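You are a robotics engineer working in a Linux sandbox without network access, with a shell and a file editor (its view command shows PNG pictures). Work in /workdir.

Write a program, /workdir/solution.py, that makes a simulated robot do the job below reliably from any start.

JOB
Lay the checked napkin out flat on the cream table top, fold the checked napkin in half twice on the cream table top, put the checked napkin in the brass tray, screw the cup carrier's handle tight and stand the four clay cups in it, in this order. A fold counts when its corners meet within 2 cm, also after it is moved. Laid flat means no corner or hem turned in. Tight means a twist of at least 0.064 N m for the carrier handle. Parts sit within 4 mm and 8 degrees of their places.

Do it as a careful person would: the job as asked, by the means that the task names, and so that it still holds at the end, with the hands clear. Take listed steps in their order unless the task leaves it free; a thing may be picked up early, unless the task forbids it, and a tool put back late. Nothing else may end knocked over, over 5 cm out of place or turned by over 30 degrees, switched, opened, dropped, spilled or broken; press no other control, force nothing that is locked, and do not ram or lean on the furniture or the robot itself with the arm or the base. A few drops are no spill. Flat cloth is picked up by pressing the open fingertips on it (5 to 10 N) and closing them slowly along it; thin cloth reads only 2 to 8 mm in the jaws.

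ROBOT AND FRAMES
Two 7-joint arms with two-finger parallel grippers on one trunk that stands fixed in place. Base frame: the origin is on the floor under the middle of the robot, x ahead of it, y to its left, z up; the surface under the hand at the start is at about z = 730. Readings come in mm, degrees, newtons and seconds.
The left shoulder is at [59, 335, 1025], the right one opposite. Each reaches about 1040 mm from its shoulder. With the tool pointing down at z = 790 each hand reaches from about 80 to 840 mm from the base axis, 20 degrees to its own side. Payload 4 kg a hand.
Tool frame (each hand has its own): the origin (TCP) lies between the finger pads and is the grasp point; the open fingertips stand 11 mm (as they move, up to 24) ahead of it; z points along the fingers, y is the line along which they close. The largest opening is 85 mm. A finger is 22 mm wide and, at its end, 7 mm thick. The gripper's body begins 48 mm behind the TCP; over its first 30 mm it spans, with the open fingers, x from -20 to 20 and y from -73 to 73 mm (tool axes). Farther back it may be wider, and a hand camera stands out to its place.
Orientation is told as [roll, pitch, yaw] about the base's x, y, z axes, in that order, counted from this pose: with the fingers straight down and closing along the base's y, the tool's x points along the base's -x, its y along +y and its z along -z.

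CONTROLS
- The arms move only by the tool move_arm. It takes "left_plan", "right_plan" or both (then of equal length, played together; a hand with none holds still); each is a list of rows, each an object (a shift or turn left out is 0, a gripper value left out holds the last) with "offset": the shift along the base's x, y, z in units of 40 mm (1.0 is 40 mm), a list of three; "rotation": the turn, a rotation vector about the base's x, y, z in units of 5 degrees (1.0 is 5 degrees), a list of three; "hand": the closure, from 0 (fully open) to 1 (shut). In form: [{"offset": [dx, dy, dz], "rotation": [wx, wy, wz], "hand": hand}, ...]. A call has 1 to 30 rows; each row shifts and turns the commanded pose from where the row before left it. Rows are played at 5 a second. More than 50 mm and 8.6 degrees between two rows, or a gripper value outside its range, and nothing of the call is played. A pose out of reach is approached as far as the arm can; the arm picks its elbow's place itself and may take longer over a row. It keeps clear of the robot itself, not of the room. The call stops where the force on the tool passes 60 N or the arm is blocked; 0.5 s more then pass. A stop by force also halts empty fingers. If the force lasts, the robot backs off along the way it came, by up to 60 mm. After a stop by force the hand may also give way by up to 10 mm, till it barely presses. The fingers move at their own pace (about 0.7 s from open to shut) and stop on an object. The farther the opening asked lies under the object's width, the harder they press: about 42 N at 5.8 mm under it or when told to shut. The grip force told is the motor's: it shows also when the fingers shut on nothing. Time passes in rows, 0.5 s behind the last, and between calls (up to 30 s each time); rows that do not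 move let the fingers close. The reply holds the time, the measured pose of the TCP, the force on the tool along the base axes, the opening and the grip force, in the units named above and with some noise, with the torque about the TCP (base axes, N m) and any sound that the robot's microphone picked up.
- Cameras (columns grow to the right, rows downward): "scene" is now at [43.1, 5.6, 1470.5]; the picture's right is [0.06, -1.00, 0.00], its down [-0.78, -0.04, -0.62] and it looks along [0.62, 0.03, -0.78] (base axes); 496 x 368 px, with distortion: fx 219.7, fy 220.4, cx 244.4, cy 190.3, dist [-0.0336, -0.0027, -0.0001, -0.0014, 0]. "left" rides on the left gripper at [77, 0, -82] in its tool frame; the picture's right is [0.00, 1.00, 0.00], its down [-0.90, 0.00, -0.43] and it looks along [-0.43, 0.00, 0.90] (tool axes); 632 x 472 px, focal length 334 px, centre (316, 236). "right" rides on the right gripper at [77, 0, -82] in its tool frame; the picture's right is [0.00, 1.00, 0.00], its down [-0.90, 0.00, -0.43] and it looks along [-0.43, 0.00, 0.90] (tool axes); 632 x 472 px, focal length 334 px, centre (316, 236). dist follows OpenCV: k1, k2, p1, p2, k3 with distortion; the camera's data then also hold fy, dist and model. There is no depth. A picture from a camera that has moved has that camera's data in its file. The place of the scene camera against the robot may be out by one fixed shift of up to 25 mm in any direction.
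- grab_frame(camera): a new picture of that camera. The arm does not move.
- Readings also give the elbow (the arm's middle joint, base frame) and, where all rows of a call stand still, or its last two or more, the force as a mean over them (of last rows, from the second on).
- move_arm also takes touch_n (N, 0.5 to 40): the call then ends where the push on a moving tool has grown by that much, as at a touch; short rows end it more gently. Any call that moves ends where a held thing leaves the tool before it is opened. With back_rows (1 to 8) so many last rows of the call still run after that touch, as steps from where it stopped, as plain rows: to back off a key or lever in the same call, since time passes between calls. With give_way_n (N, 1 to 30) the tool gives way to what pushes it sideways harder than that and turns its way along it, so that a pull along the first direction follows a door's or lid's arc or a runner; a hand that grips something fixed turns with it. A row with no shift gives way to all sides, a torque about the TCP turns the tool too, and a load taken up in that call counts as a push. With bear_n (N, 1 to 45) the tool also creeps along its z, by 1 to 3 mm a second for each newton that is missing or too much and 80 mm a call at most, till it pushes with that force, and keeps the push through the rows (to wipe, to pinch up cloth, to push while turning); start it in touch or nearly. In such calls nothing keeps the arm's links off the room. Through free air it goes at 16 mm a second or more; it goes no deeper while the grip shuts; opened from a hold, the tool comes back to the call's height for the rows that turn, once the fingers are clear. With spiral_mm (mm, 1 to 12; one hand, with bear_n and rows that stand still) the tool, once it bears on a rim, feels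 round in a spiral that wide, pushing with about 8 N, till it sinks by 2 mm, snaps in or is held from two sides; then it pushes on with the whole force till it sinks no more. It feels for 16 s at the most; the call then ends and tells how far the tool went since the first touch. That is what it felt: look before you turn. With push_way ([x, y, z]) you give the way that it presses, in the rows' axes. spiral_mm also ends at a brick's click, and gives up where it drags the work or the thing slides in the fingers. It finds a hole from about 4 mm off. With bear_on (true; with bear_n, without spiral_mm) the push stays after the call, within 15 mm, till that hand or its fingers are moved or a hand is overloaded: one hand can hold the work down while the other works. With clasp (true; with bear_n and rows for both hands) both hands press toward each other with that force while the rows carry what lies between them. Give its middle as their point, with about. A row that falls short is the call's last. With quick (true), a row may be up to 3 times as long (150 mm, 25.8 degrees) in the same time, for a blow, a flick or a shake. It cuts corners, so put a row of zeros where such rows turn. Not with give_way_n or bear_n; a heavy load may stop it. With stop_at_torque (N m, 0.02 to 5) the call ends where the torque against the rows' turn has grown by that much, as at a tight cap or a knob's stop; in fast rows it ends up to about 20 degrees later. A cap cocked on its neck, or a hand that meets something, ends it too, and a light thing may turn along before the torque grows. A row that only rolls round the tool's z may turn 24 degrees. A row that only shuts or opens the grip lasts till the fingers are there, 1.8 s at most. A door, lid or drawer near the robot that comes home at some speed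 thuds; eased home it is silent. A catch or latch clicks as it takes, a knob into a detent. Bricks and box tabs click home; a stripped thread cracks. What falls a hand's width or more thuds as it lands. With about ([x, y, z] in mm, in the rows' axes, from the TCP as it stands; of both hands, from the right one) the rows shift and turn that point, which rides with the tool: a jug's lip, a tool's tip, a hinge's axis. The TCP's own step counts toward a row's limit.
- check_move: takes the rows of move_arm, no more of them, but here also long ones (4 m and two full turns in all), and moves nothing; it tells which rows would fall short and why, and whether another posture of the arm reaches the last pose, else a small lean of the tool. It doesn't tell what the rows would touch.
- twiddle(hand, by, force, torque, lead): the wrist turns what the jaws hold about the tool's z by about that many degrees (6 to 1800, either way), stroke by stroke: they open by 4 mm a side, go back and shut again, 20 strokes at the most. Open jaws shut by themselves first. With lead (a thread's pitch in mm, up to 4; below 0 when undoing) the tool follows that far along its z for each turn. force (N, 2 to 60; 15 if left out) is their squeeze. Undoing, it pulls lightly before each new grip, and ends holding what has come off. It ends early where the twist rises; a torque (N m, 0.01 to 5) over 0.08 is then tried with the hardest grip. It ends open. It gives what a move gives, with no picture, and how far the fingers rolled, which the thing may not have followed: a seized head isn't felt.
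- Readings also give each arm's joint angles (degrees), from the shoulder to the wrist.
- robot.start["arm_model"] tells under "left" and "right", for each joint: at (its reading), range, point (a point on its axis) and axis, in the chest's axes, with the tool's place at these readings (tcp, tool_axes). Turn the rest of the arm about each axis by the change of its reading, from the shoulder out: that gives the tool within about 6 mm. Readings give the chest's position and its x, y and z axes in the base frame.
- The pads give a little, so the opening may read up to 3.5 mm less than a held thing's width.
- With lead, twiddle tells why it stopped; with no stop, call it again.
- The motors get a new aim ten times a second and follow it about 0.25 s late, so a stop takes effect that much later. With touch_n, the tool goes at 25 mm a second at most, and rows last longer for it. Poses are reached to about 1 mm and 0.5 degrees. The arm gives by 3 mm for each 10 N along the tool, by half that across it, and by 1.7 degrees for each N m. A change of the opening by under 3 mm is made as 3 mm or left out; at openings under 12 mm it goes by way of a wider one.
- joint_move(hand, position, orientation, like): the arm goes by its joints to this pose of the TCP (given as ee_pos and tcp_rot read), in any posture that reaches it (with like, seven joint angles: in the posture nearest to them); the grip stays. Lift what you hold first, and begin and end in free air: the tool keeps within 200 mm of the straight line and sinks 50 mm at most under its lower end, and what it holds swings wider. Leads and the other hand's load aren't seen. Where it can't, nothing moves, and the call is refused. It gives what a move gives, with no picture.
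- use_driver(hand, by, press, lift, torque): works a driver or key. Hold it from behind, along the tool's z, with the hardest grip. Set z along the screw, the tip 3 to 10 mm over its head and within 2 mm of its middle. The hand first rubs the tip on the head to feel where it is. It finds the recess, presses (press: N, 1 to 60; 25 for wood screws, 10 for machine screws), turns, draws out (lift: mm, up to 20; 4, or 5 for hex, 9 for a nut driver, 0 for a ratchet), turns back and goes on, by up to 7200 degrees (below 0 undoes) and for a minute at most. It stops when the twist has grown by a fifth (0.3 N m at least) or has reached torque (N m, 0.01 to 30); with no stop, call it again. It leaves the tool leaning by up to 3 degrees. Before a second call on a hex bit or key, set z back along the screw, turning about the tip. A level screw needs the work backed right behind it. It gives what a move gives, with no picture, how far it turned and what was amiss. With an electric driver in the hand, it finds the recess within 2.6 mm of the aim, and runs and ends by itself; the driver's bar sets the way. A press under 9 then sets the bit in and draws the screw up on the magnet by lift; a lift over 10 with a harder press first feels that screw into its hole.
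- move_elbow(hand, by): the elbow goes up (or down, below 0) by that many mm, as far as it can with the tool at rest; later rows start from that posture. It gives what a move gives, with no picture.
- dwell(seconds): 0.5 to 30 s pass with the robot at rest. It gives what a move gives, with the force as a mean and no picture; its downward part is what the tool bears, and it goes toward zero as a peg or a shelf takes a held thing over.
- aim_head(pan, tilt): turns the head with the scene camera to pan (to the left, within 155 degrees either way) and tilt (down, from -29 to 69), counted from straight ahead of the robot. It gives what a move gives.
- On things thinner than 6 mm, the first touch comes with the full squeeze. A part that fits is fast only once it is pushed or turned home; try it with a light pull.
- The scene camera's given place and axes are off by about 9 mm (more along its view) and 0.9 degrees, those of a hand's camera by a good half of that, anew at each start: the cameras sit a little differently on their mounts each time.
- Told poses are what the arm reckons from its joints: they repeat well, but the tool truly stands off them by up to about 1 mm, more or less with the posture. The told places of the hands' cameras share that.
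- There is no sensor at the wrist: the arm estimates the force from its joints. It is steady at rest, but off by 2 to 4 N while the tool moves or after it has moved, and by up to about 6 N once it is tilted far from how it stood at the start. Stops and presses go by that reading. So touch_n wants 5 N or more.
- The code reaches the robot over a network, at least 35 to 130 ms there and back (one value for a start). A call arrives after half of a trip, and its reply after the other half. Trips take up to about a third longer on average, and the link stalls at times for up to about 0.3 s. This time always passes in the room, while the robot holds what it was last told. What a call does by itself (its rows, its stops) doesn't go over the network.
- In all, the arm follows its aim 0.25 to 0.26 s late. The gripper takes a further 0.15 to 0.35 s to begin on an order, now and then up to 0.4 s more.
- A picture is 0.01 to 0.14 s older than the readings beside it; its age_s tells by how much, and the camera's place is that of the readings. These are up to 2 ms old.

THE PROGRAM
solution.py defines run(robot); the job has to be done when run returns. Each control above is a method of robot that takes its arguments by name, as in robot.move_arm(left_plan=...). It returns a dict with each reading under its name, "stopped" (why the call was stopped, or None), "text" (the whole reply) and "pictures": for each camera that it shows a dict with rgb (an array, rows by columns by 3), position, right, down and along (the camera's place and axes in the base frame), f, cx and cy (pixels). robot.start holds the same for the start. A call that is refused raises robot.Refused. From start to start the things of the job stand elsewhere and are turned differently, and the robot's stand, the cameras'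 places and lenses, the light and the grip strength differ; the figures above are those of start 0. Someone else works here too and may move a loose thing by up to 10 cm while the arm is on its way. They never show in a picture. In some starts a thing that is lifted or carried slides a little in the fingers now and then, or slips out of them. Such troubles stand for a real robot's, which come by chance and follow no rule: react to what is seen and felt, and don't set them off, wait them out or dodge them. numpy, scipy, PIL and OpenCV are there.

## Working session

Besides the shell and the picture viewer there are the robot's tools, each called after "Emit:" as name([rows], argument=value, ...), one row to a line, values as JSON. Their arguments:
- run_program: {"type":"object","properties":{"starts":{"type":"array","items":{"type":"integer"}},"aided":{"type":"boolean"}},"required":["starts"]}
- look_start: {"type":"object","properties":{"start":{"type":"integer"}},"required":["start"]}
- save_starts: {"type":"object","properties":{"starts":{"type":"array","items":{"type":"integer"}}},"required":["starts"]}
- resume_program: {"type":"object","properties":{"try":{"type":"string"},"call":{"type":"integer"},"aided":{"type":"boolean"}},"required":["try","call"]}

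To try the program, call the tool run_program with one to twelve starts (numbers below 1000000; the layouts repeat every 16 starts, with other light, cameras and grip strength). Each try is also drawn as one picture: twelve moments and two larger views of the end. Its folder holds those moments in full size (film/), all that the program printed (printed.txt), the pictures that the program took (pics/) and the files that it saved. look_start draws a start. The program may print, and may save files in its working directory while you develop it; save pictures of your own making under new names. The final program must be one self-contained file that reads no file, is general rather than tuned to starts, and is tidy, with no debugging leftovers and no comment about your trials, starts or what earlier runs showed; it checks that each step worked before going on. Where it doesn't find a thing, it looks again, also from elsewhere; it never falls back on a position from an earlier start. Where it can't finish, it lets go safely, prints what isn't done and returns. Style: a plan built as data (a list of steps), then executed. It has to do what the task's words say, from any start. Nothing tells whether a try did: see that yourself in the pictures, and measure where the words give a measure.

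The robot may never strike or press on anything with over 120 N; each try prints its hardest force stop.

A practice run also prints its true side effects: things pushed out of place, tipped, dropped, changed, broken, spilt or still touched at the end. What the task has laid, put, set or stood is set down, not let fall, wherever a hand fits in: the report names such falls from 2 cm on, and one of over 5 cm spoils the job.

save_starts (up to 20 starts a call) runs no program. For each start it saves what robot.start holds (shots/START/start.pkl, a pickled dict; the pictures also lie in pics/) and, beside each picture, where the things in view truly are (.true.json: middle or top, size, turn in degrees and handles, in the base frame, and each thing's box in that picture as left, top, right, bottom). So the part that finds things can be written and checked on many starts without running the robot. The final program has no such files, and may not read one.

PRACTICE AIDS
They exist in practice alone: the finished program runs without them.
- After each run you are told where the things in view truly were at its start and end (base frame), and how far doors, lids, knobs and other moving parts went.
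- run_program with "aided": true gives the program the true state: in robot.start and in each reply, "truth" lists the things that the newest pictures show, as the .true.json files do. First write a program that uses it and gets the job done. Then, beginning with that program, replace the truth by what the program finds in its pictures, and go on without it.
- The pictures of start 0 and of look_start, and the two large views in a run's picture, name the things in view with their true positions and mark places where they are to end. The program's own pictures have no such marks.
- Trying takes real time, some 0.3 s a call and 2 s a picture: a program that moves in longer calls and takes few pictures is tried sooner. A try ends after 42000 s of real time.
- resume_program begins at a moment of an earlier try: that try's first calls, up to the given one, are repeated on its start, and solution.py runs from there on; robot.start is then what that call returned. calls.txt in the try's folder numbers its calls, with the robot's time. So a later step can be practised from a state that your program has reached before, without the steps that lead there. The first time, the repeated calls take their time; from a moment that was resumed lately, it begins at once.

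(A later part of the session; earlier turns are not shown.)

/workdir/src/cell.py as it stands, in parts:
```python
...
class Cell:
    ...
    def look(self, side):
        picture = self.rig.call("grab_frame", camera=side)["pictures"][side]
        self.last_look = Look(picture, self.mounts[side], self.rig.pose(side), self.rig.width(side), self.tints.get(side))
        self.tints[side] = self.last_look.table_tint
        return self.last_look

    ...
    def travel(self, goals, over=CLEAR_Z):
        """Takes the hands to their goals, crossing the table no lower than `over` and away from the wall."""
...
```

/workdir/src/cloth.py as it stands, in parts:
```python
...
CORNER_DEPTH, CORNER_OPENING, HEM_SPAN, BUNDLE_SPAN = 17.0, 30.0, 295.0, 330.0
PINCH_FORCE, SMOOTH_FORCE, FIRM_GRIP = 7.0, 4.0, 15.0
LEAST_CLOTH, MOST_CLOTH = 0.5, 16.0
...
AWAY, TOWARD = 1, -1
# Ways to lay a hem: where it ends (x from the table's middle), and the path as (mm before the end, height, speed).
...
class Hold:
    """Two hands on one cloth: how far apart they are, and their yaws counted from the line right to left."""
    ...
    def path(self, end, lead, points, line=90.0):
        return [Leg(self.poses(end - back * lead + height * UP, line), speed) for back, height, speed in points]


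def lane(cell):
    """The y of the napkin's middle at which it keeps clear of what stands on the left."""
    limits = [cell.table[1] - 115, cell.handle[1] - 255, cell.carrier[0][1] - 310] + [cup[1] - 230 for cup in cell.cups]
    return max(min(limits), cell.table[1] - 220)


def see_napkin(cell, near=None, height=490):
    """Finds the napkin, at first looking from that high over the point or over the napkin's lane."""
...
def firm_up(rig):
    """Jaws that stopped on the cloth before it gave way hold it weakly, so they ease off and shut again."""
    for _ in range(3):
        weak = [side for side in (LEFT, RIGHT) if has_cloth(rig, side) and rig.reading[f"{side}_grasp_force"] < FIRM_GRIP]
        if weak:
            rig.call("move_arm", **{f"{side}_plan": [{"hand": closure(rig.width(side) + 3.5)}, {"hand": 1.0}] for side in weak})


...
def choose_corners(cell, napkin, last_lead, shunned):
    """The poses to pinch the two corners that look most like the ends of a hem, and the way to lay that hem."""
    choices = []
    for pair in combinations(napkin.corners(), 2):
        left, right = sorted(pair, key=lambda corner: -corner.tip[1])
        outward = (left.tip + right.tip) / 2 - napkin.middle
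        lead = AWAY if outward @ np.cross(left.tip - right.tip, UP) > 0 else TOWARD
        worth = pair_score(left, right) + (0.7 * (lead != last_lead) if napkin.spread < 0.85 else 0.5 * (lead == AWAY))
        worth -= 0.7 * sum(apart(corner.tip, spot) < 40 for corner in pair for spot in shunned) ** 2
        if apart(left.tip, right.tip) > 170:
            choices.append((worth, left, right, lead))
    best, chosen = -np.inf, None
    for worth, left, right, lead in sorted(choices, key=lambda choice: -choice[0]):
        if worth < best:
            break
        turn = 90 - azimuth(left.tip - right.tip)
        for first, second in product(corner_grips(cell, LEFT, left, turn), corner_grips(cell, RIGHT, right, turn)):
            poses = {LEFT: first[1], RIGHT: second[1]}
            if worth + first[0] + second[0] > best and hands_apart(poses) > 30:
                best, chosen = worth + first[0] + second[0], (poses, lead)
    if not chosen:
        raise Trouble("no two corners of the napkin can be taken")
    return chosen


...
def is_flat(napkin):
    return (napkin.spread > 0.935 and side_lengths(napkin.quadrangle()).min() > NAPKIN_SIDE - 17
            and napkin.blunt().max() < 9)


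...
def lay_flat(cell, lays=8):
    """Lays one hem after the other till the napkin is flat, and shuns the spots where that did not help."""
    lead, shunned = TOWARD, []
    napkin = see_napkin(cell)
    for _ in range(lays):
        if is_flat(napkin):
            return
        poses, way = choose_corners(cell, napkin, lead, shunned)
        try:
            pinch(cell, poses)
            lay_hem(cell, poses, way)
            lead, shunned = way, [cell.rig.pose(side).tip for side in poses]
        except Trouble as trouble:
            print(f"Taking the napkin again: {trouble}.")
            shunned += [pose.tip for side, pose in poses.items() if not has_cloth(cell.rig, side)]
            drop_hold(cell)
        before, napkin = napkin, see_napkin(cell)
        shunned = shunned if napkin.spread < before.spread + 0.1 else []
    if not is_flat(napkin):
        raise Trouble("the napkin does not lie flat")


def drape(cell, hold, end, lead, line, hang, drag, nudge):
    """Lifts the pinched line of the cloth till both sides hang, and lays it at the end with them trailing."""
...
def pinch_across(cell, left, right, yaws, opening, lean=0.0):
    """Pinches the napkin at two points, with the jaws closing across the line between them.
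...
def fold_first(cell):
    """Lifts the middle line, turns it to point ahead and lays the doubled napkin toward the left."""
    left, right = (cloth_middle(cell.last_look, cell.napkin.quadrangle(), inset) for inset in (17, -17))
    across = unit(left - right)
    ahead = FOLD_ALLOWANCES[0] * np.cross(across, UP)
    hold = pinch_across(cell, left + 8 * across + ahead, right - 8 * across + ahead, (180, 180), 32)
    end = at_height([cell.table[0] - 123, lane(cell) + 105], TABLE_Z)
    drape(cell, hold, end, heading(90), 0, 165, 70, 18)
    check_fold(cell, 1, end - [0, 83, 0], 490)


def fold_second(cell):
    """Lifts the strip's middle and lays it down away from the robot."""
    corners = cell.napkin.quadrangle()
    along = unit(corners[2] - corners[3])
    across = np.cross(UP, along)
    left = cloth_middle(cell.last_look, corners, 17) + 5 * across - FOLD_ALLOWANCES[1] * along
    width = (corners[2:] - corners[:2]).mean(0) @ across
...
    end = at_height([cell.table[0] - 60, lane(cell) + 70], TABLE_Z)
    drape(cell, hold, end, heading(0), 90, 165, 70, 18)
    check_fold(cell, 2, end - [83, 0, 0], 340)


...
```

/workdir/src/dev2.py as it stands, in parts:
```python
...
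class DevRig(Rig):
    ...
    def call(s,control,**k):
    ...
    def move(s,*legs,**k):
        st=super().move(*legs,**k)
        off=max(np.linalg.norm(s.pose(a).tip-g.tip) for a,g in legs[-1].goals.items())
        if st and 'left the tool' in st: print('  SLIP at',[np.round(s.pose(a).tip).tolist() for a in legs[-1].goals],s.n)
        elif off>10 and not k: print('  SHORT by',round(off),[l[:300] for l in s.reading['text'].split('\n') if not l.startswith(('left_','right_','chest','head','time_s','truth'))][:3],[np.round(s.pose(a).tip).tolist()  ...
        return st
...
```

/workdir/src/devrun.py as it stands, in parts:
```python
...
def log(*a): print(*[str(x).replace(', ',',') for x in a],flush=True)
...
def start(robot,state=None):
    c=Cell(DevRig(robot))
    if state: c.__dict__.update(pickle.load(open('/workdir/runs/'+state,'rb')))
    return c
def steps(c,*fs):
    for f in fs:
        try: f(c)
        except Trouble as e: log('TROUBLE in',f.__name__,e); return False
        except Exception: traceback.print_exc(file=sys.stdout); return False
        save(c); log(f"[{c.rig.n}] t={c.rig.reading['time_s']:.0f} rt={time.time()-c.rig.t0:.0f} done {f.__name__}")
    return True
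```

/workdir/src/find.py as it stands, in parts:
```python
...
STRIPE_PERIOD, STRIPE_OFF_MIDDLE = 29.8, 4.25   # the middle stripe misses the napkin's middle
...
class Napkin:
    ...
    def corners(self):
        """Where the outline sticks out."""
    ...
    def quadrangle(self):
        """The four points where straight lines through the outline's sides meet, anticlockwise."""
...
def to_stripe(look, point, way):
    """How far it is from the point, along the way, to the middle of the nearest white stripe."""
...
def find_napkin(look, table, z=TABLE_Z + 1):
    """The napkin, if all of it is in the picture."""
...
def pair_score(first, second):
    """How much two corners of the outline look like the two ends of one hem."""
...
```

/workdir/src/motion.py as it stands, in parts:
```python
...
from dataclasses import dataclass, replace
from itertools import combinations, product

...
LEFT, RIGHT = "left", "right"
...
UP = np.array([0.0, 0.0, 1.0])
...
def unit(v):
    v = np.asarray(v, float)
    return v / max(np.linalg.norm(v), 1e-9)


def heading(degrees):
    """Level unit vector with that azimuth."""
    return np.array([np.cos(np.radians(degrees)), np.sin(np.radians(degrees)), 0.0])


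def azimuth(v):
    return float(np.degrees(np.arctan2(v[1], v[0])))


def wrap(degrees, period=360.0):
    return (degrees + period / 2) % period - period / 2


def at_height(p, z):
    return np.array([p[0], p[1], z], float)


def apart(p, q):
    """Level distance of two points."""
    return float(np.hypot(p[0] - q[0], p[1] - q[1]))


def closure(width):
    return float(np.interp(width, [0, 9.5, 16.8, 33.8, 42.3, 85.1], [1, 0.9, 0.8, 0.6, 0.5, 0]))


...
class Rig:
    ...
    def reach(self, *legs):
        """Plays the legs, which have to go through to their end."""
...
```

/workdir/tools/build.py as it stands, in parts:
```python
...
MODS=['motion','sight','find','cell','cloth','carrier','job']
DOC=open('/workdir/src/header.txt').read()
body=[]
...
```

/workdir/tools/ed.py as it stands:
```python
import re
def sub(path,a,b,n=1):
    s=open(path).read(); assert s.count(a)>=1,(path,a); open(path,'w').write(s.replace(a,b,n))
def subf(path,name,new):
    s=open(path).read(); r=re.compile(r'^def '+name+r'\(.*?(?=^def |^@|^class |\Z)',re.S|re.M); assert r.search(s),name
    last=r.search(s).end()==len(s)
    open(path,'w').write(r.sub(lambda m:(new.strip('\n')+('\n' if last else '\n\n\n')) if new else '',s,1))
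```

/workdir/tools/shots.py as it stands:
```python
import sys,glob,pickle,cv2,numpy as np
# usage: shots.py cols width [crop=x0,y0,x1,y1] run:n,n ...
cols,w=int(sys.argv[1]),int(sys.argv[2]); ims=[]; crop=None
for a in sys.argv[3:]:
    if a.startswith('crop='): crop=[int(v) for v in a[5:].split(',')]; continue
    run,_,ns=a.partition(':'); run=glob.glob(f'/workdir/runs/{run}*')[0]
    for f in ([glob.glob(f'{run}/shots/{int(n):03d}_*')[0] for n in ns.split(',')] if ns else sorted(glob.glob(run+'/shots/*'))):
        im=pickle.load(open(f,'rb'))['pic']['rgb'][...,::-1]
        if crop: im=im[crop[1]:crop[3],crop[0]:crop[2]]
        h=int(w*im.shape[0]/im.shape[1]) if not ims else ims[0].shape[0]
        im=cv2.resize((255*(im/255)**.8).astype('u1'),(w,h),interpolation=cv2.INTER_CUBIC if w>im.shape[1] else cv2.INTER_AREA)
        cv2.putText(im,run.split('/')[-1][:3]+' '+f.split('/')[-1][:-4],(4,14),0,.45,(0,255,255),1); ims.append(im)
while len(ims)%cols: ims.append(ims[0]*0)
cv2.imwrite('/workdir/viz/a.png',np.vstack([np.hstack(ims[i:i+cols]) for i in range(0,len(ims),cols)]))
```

```bash
cd /workdir; python3 - <<'E'
import sys; sys.path.insert(0,'tools')
from ed import *
subf('src/find.py','cloth_middle','''
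def wider_margin(look, corners):
    """1 if the stripes leave the wider margin at the cloth's far edge, -1 if at its near edge."""
    near_right, far_right, far_left, near_left = corners
    margins = 0.0
    for share in (0.55, 0.7, 0.85):
        near, far = near_right + share * (near_left - near_right), far_right + share * (far_left - far_right)
        way = unit(far - near)
        margins += to_stripe(look, far - 48 * way, -way) - to_stripe(look, near + 48 * way, way)
    return np.sign(margins)


def lies_crosswise(look, corners):
    """Whether the diagonal from the two narrow margins to the two wide ones runs between near left and far right."""
    return wider_margin(look, corners) != wider_margin(look, np.roll(corners, -1, axis=0))


def cloth_middle(look, corners, inset):
    """Where the cloth is halved between its near and far edge, that far inside its left edge
    (or its right one, below 0). Counting by the stripes leaves wrinkles out of account."""
    near, far = corners[[3, 2]] if inset > 0 else corners[:2]
    way, beyond = unit(far - near), wider_margin(look, corners) * STRIPE_OFF_MIDDLE
    middle = (near + far) / 2 - inset * np.cross(UP, way)
    return middle + to_stripe(look, middle - beyond * way, way) * way
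''')
sub('src/cloth.py','FOLD_ALLOWANCES = (1.0, 0.0)    # the trailing half comes out longer, so it is taken shorter\n','SKEW = 8.4      # the napkin is out of square: folded once, its upper hem lies this far ahead of the lower one\n')
sub('src/cloth.py','7.0, 4.0, 15.0','7.0, 4.0, 24.0')
sub('src/cloth.py','''    ahead = FOLD_ALLOWANCES[0] * np.cross(across, UP)
    hold = pinch_across(cell, left + 8 * across + ahead, right - 8 * across + ahead, (180, 180), 32)
''','''    hold = pinch_across(cell, left + 8 * across, right - 8 * across, (180, 180), 32)
''')
sub('src/cloth.py','''    corners = cell.napkin.quadrangle()
    along = unit(corners[2] - corners[3])
    across = np.cross(UP, along)
    left = cloth_middle(cell.last_look, corners, 17) + 5 * across - FOLD_ALLOWANCES[1] * along
    width = (corners[2:] - corners[:2]).mean(0) @ across
    hold = pinch_across(cell, left, left - (width - 24) * across, (180, 0), 30)
''','''    left, right = (cloth_middle(cell.last_look, cell.napkin.quadrangle(), inset) for inset in (17, -17))
    across = unit(left - right)
    hold = pinch_across(cell, left + 5 * across, right - 5 * across + SKEW * np.cross(UP, across), (180, 0), 28)
''')
sub('src/cloth.py','''    for pair in combinations(napkin.corners(), 2):
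        left, right = sorted(pair, key=lambda corner: -corner.tip[1])
        outward''','''    crosswise = napkin.spread > 0.85 and lies_crosswise(cell.last_look, napkin.quadrangle())
    for left, right in permutations(napkin.corners(), 2):
        turn = wrap(90 - azimuth(left.tip - right.tip))
        outward''')
sub('src/cloth.py','''        worth = pair_score(left, right) + (0.7 * (lead != last_lead) if napkin.spread < 0.85 else 0.5 * (lead == AWAY))
        worth -= 0.7 * sum(apart(corner.tip, spot) < 40 for corner in pair for spot in shunned) ** 2
        if apart(left.tip, right.tip) > 170:
            choices.append((worth, left, right, lead))
''','''        worth = pair_score(left, right) + (0.7 * (lead != last_lead) if napkin.spread < 0.85
                                           else 0.5 * (lead == AWAY) + 2 * (crosswise == (abs(turn) > 45)))
        worth -= 0.7 * sum(apart(corner.tip, spot) < 40 for corner in (left, right) for spot in shunned) ** 2
        if apart(left.tip, right.tip) > 170 and abs(turn) < 100:
            choices.append((worth, left, right, lead, turn))
''')
sub('src/cloth.py','''    for worth, left, right, lead in sorted(choices, key=lambda choice: -choice[0]):
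        if worth < best:
            break
        turn = 90 - azimuth(left.tip - right.tip)
''','''    for worth, left, right, lead, turn in sorted(choices, key=lambda choice: -choice[0]):
        if worth < best:
            break
''')
sub('src/cloth.py','''        if is_flat(napkin):
            return
''','''        if is_flat(napkin) and not lies_crosswise(cell.last_look, napkin.quadrangle()):
            return
''')
for f in ('src/motion.py','src/header.txt'): sub(f,'import combinations, product','import combinations, permutations, product' if 'motion' in f else 'import permutations, product')
E
grep -n "combinations" src/{sight,find,cell,cloth,carrier,job}.py
cat > solution.py <<'E'
import sys; sys.path.insert(0,'/workdir/src')
from devjob import *
def run(robot):
    c=start(robot,'041_start16/states/056.pkl')
    c.napkin=find_napkin(c.look(RIGHT),c.table,732)
    steps(c,fold_second,fetch_tray,put_in_tray)
E
```

```text
(no output)
```

Emit:
resume_program(try="041_start16", call=56, aided=true)

```text
start 16: the program ran to its end; ended at 214 s after 29 calls; force stops 0; side effects: none; picture: runs/048_start16/film.png
truly, at the start (base frame, mm): checked napkin middle [735.0, -15.0, 744.0], its own corners [[762.0, 96.0, 731.0], [695.0, 3.0, 730.0], [736.0, -142.0, 731.0], [808.0, 0.0, 731.0]], 18% lying open; cream table top top [720.0, 10.0, 730.0], turned -90.0 degrees; tea tray top [664.0, -310.0, 734.0], turned -96.0 degrees; cup carrier middle [507.0, 379.0, 753.0], turned -86.0 degrees; clay tea cup middle [649.0, 368.0, 762.0], turned -130.0 degrees; clay tea cup middle [615.0, 230.0, 762.0], turned 62.0 degrees; clay tea cup middle [718.0, 151.0, 762.0], turned 53.0 degrees; clay tea cup middle [741.0, 395.0, 762.0], turned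 -174.0 degrees; carrier handle middle [739.0, 288.0, 793.0], turned -99.0 degrees; brass tray middle [664.0, -310.0, 741.0], turned -96.0 degrees; carrier leaflet middle [921.0, 254.0, 863.0], turned -89.0 degrees
truly, at the end (base frame, mm): checked napkin middle [627.0, -269.0, 737.0], its own corners [[537.0, -336.0, 735.0], [536.0, -335.0, 739.0], [551.0, -361.0, 737.0], [557.0, -360.0, 743.0]], 27% lying open; cream table top top [720.0, 10.0, 730.0], turned -90.0 degrees; tea tray top [630.0, -267.0, 734.0], turned -90.0 degrees; cup carrier middle [507.0, 379.0, 753.0], turned -86.0 degrees; clay tea cup middle [649.0, 368.0, 762.0], turned -130.0 degrees; clay tea cup middle [615.0, 230.0, 762.0], turned 62.0 degrees; clay tea cup middle [774.0, 179.0, 762.0], turned 54.0 degrees; clay tea cup middle [741.0, 395.0, 762.0], turned -174.0 degrees; carrier handle middle [739.0, 288.0, 793.0], turned -99.0 degrees; brass tray middle [630.0, -267.0, 741.0], turned -90.0 degrees; carrier leaflet middle [921.0, 254.0, 863.0], turned -89.0 degrees
truly, parts that move: microwave turntable turns from 0 (shut) to 90 (open) degrees: 0 at the start, 0 to 0 on the way, 0 at the end; microwave door turns from 0 (shut) to 100 (open) degrees: 0 at the start, 0 to 0 on the way, 0 at the end
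   pinch l[-124,-12] y269 l0  r[-128,-150] y89 l0  61.8:1.9,17,8/1.6,39,6 63.8:1.6,38,1/1.6,39,6
[12] nap 0.27 s[175,168,164,186] b[19,7,1,4] | GAP 30 [[0,-6,11,1],[2,6,-14,2],[1,-10,11,6],[3,12,-9,8]]
[12] t=175 rt=310 done fold_second
[18] t=188 rt=346 done fetch_tray
[20] nap 0.27 s[175,168,164,186] b[19,7,1,5] | GAP 30 [[0,-6,11,1],[2,6,-14,2],[1,-10,11,6],[3,12,-9,8]]
   pinch l[-49,23] y269 l34  r[-51,-118] y89 l22  0.7:1.6,39,6/1.9,39,2
[29] nap 0.26 s[169,165,164,187] b[16,2,2,7] | GAP 33 [[0,-8,12,5],[2,6,-13,7],[1,-9,13,9],[3,12,-12,13]]
TROUBLE in put_in_tray its edges do not meet
```

```bash
cd /workdir
python3 - <<'E'
import sys; sys.path.insert(0,'tools')
from ed import *
sub('src/cloth.py','SKEW = 8.4      # the napkin is out of square: folded once, its upper hem lies this far ahead of the lower one\n','')
sub('src/cloth.py',' + SKEW * np.cross(UP, across)','')
E
```

```text
(no output)
```

Emit:
resume_program(try="041_start16", call=56, aided=true)

```text
start 16: the program ran to its end; ended at 170 s after 11 calls; force stops 0; side effects: none; picture: runs/049_start16/film.png
truly, at the start (base frame, mm): checked napkin middle [735.0, -15.0, 744.0], its own corners [[762.0, 96.0, 731.0], [695.0, 3.0, 730.0], [736.0, -142.0, 731.0], [808.0, 0.0, 731.0]], 18% lying open; cream table top top [720.0, 10.0, 730.0], turned -90.0 degrees; tea tray top [664.0, -310.0, 734.0], turned -96.0 degrees; cup carrier middle [507.0, 379.0, 753.0], turned -86.0 degrees; clay tea cup middle [649.0, 368.0, 762.0], turned -130.0 degrees; clay tea cup middle [615.0, 230.0, 762.0], turned 62.0 degrees; clay tea cup middle [718.0, 151.0, 762.0], turned 53.0 degrees; clay tea cup middle [741.0, 395.0, 762.0], turned -174.0 degrees; carrier handle middle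 [739.0, 288.0, 793.0], turned -99.0 degrees; brass tray middle [664.0, -310.0, 741.0], turned -96.0 degrees; carrier leaflet middle [921.0, 254.0, 863.0], turned -89.0 degrees
truly, at the end (base frame, mm): checked napkin middle [572.0, -9.0, 738.0], its own corners [[500.0, -105.0, 731.0], [515.0, -22.0, 730.0], [475.0, -33.0, 737.0], [501.0, -110.0, 736.0]], 28% lying open; cream table top top [720.0, 10.0, 730.0], turned -90.0 degrees; tea tray top [904.0, -336.0, 734.0], turned -90.0 degrees; cup carrier middle [507.0, 379.0, 753.0], turned -86.0 degrees; clay tea cup middle [649.0, 368.0, 762.0], turned -130.0 degrees; clay tea cup middle [615.0, 230.0, 762.0], turned 62.0 degrees; clay tea cup middle [774.0, 179.0, 762.0], turned 54.0 degrees; clay tea cup middle [741.0, 395.0, 762.0], turned -174.0 degrees; carrier handle middle [739.0, 288.0, 793.0], turned -99.0 degrees; carrier leaflet middle [921.0, 254.0, 863.0], turned -89.0 degrees
   pinch l[-124,-11] y272 l0  r[-119,-149] y92 l0  58.4:1.9,36,7/1.6,39,7
[11] nap 0.28 s[164,160,188,208] b[1,3,0,25] | 0.28
TROUBLE in fold_second its edges do not meet
```

```bash
cd /workdir; cat runs/042_start16/solution.py; cat runs/042_start16/printed.txt | cut -c1-200; ls runs/042_start16/shots | tr '\n' ' '; python3 tools/shots.py 4 390 crop=196,250,436,450 042
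```

```text
import sys; sys.path.insert(0,'/workdir/src')
from exp2 import *
def run(robot):
    c=start(robot,'041_start16/states/056.pkl'); d=c.rig
    c.napkin=find_napkin(c.look(RIGHT),c.table,732)
    left,right=strip_points(c,0,12,17); line=azimuth(left-right); along=heading(line-90)
    def gather(tag,k0):
        d.pic(RIGHT); k=d.corners(); m=(k-k0)@along
        log(f'  [{d.n}] rt{time.time()-d.t0:.0f}',tag,f"w{d.width(RIGHT)} f{d.reading['right_grasp_force']:.0f} F{d.reading['right_wrist_force'][2]:.0f} top {m[3]-m[0]:.0f} bottom {m[2]-m[1]:.0f}",r0(k-k0)); return k
    k=d.corners(); log(r0(k-right))
    for x,op,f,mode in ((0,24,7,'fast'),(-50,30,7,'fast'),(50,24,7,'slow'),(-100,24,15,'fast'),(100,38,7,'fast')):
        p=Pose(right+x*along,line,width=op)
        c.travel({RIGHT:p.shifted(25*UP)},over=750); d.reach(Leg({RIGHT:p.shifted(3*UP)},speed=140))
        rows=[{},{},{'hand':1.},{}] if mode=='fast' else [{},{}]+[{'hand':closure(w)} for w in np.arange(op-4,11,-4) for _ in range(2)]+[{'hand':1.},{}]
        d.call('move_arm',bear_n=f,right_plan=rows); gather(f'x{x} op{op} f{f} {mode}',k)
        d.call('move_arm',bear_n=5,right_plan=[{},{'hand':closure(op)},{}]); d.move(Leg({RIGHT:p.shifted(25*UP)})); k=gather('   undone',k)
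[[170,-9,12],[162,-18,5],[-168,-24,4],[-162,-17,8]]
  [5] rt34 x0 op24 f7 fast w2.5 f38 F6 top 27 bottom 22 [[-10,-9,1],[-5,-5,-1],[17,-13,0],[17,-14,0]]
  [8] rt58    undone w24.5 f0 F0 top 11 bottom 7 [[-3,-3,2],[1,0,0],[8,-7,0],[8,-8,0]]
  [12] rt126 x-50 op30 f7 fast w2.5 f16 F6 top 30 bottom 23 [[-8,-8,0],[-1,-2,-1],[22,-11,-1],[22,-12,1]]
  [15] rt152    undone w30.4 f0 F0 top 12 bottom 9 [[-8,-8,0],[-1,-2,-1],[8,-7,0],[4,-5,0]]
  [19] rt260 x50 op24 f7 slow w2.8 f7 F7 top 12 bottom 6 [[-13,-8,-2],[-7,-4,1],[-1,0,0],[-1,-1,0]]
  [22] rt288    undone w23.6 f0 F1 top 2 bottom -3 [[-3,-3,-1],[2,0,2],[-1,0,0],[-1,-1,0]]
  [26] rt375 x-100 op24 f15 fast w6.5 f4 F15 top 12 bottom 16 [[1,0,0],[0,0,0],[16,0,0],[13,2,2]]
  [29] rt402    undone w24.5 f0 F0 top -2 bottom 3 [[1,0,0],[0,0,0],[3,0,0],[-1,2,-1]]
  [33] rt500 x100 op38 f7 fast w2.5 f16 F8 top 31 bottom 21 [[-26,-1,9],[-17,-4,-1],[4,-3,0],[5,-3,0]]
  [36] rt535    undone w38.4 f0 F1 top 8 bottom 8 [[-3,-2,3],[-4,-4,-1],[4,-3,0],[5,-3,0]]
001_right.pkl 005_right.pkl 008_right.pkl 012_right.pkl 015_right.pkl 019_right.pkl 022_right.pkl 026_right.pkl 029_right.pkl 033_right.pkl 036_right.pkl 
```

View /workdir/viz/a.png

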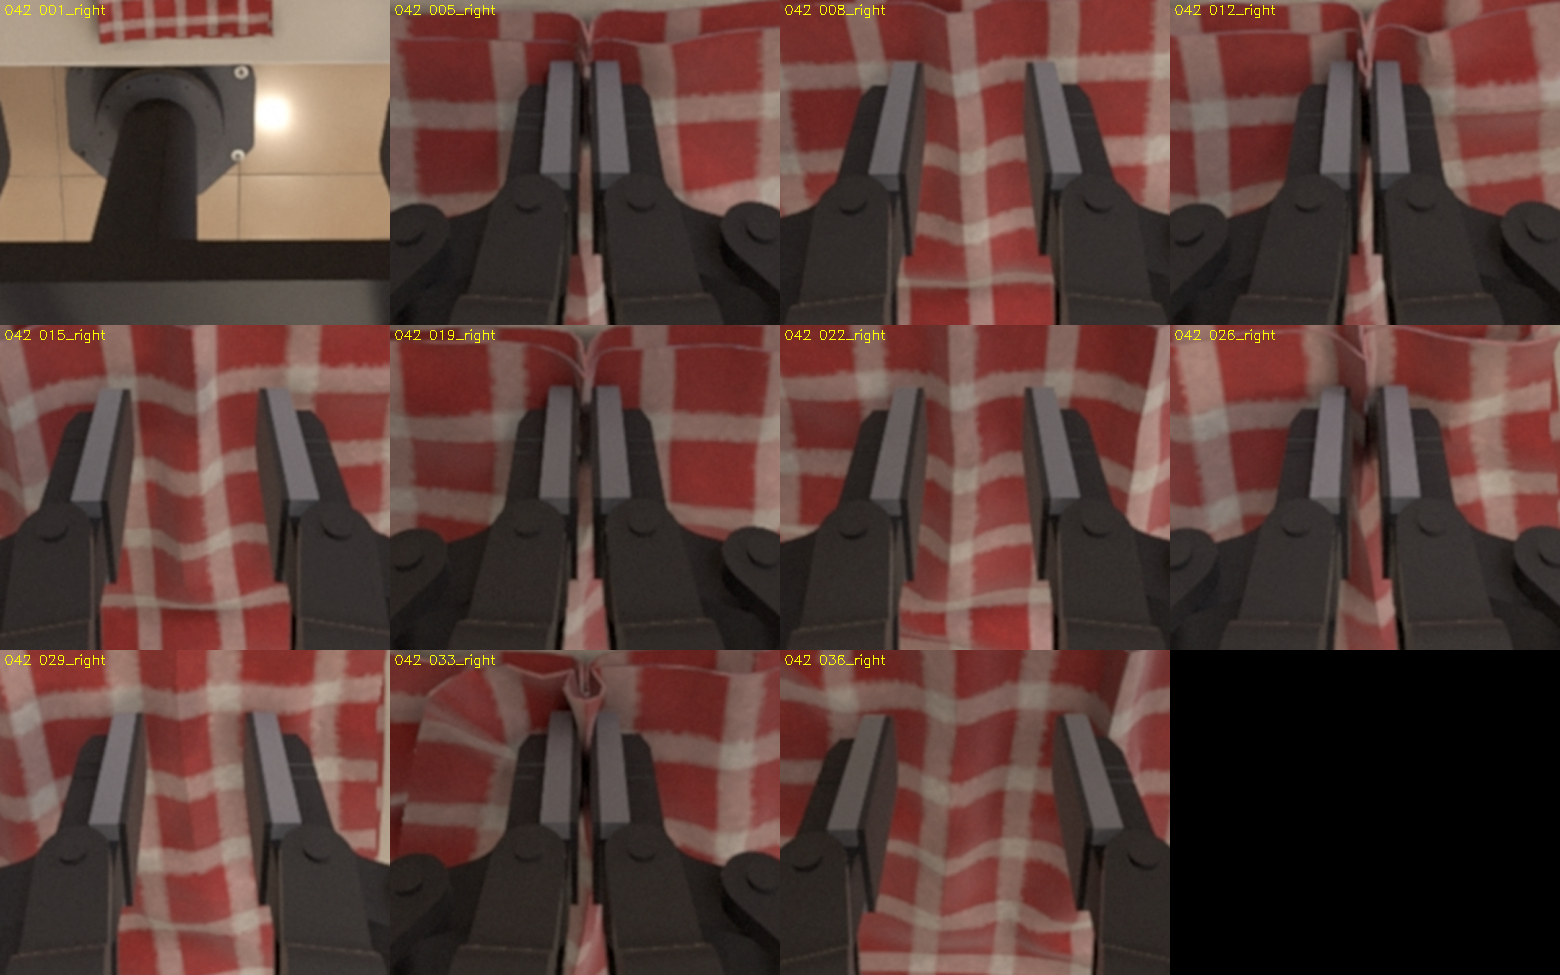

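```bash
cd /workdir; cat > src/exp4.py <<'E'
from devjob import *
def gather(c,tag,k0,cams=(RIGHT,)):
    d=c.rig
    for s in cams: d.pic(s)
    k=d.corners(); m=(k-k0)[:,0]; f=sorted(range(4),key=lambda i:-k0[i,0]); a,b=[sorted(p,key=lambda i:k0[i,2]) for p in(f[:2],f[2:])]
    log(f'  [{d.n}] rt{time.time()-d.t0:.0f}',tag,*d.grips[-3:],f"top {m[b[1]]-m[a[1]]:.0f} bottom {m[b[0]]-m[a[0]]:.0f}"); d.grips=[]; return k
def strip_pinch(c,op=28,force=7,inl=12,inr=12,dx=0,lean=0,first=None,sides=(LEFT,RIGHT),order=False):
    d=c.rig; q=c.napkin.quadrangle(); left,right=(cloth_middle(c.strip_look,q,i) for i in(17,-17)); across=unit(left-right); ahead=np.cross(across,UP)
    left,right=left+(17-inl)*across+dx*ahead,right-(17-inr)*across+dx*ahead
    hold,line=Hold(apart(left,right),(180,0)),azimuth(left-right); poses=hold.poses((left+right)/2,line,op)
    poses[RIGHT]=poses[RIGHT].but(lean=lean*across); poses={s:poses[s] for s in sides}
    over=lambda mm:{s:p.but(tip=at_height(p.tip,730+mm+11*np.sin(np.radians(np.linalg.norm(p.lean))))) for s,p in poses.items()}
    c.travel(over(25),over=750); d.reach(Leg(over(3),speed=140))
    d.call('move_arm',bear_n=force,**{f'{s}_plan':[{}]*4 for s in poses})
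    rows=([{'hand':closure(w)} for w in first] if first else [])+[{'hand':1.}]
    if order:
        for s in poses: d.call('move_arm',**{f'{s}_plan':rows})
    else: d.call('move_arm',**{f'{s}_plan':rows for s in poses})
    firm_up(d); return hold,poses
def undo(c,poses,op):
    d=c.rig; d.call('move_arm',bear_n=5,**{f'{s}_plan':[{},{'hand':closure(op)},{}] for s in poses}); d.move(Leg({s:p.but(tip=at_height(p.tip,755)) for s,p in poses.items()}))
def see_strip(c):
    c.strip_look=c.look(RIGHT); c.napkin=find_napkin(c.strip_look,c.table,732); return c.rig.corners()
def finish2(c,hold):
    end = at_height([c.table[0] - 60, lane(c) + 70], TABLE_Z); drape(c, hold, end, heading(0), 90, 165, 70, 18); cloth.see_napkin(c,end-[83,0,0],340)
E
cat > solution.py <<'E'
import sys; sys.path.insert(0,'/workdir/src')
from exp4 import *
def run(robot):
    c=start(robot,'041_start16/states/056.pkl'); k=see_strip(c)
    hold,poses=strip_pinch(c,28,14); gather(c,'f14',k,(RIGHT,LEFT)); finish2(c,hold)
E
```

```text
(no output)
```

Emit:
resume_program(try="041_start16", call=56, aided=true)

```text
start 16: the program ran to its end; ended at 177 s after 12 calls; force stops 0; side effects: none; picture: runs/050_start16/film.png
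truly, at the start (base frame, mm): checked napkin middle [735.0, -15.0, 744.0], its own corners [[762.0, 96.0, 731.0], [695.0, 3.0, 730.0], [736.0, -142.0, 731.0], [808.0, 0.0, 731.0]], 18% lying open; cream table top top [720.0, 10.0, 730.0], turned -90.0 degrees; tea tray top [664.0, -310.0, 734.0], turned -96.0 degrees; cup carrier middle [507.0, 379.0, 753.0], turned -86.0 degrees; clay tea cup middle [649.0, 368.0, 762.0], turned -130.0 degrees; clay tea cup middle [615.0, 230.0, 762.0], turned 62.0 degrees; clay tea cup middle [718.0, 151.0, 762.0], turned 53.0 degrees; clay tea cup middle [741.0, 395.0, 762.0], turned -174.0 degrees; carrier handle middle [739.0, 288.0, 793.0], turned -99.0 degrees; brass tray middle [664.0, -310.0, 741.0], turned -96.0 degrees; carrier leaflet middle [921.0, 254.0, 863.0], turned -89.0 degrees
truly, at the end (base frame, mm): checked napkin middle [572.0, -12.0, 738.0], its own corners [[500.0, -108.0, 731.0], [504.0, -24.0, 730.0], [459.0, -28.0, 732.0], [504.0, -108.0, 735.0]], 29% lying open; cream table top top [720.0, 10.0, 730.0], turned -90.0 degrees; tea tray top [904.0, -336.0, 734.0], turned -90.0 degrees; cup carrier middle [507.0, 379.0, 753.0], turned -86.0 degrees; clay tea cup middle [649.0, 368.0, 762.0], turned -130.0 degrees; clay tea cup middle [615.0, 230.0, 762.0], turned 62.0 degrees; clay tea cup middle [774.0, 179.0, 762.0], turned 54.0 degrees; clay tea cup middle [741.0, 395.0, 762.0], turned -174.0 degrees; carrier handle middle [739.0, 288.0, 793.0], turned -99.0 degrees; carrier leaflet middle [921.0, 254.0, 863.0], turned -89.0 degrees
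  [8] rt174 f14 61.7:2.8,9,15/1.9,8,13 63.6:1.9,39,3/1.6,38,3 top 23 bottom 19
  SHORT by 12 ["left joints allow a turn about the tool's z of: [320.0, -70.0]", "right joints allow a turn about the tool's z of: [100.0, -310.0]"] [[594.0, 2.0, 879.0], [600.0, -139.0, 880.0]] [39.8, 51.3, 20.3, 54.4, -15.7, 77.1, -115.1]
[12] nap 0.29 s[166,160,200,205] b[0,4,1,34] | 0.29
```

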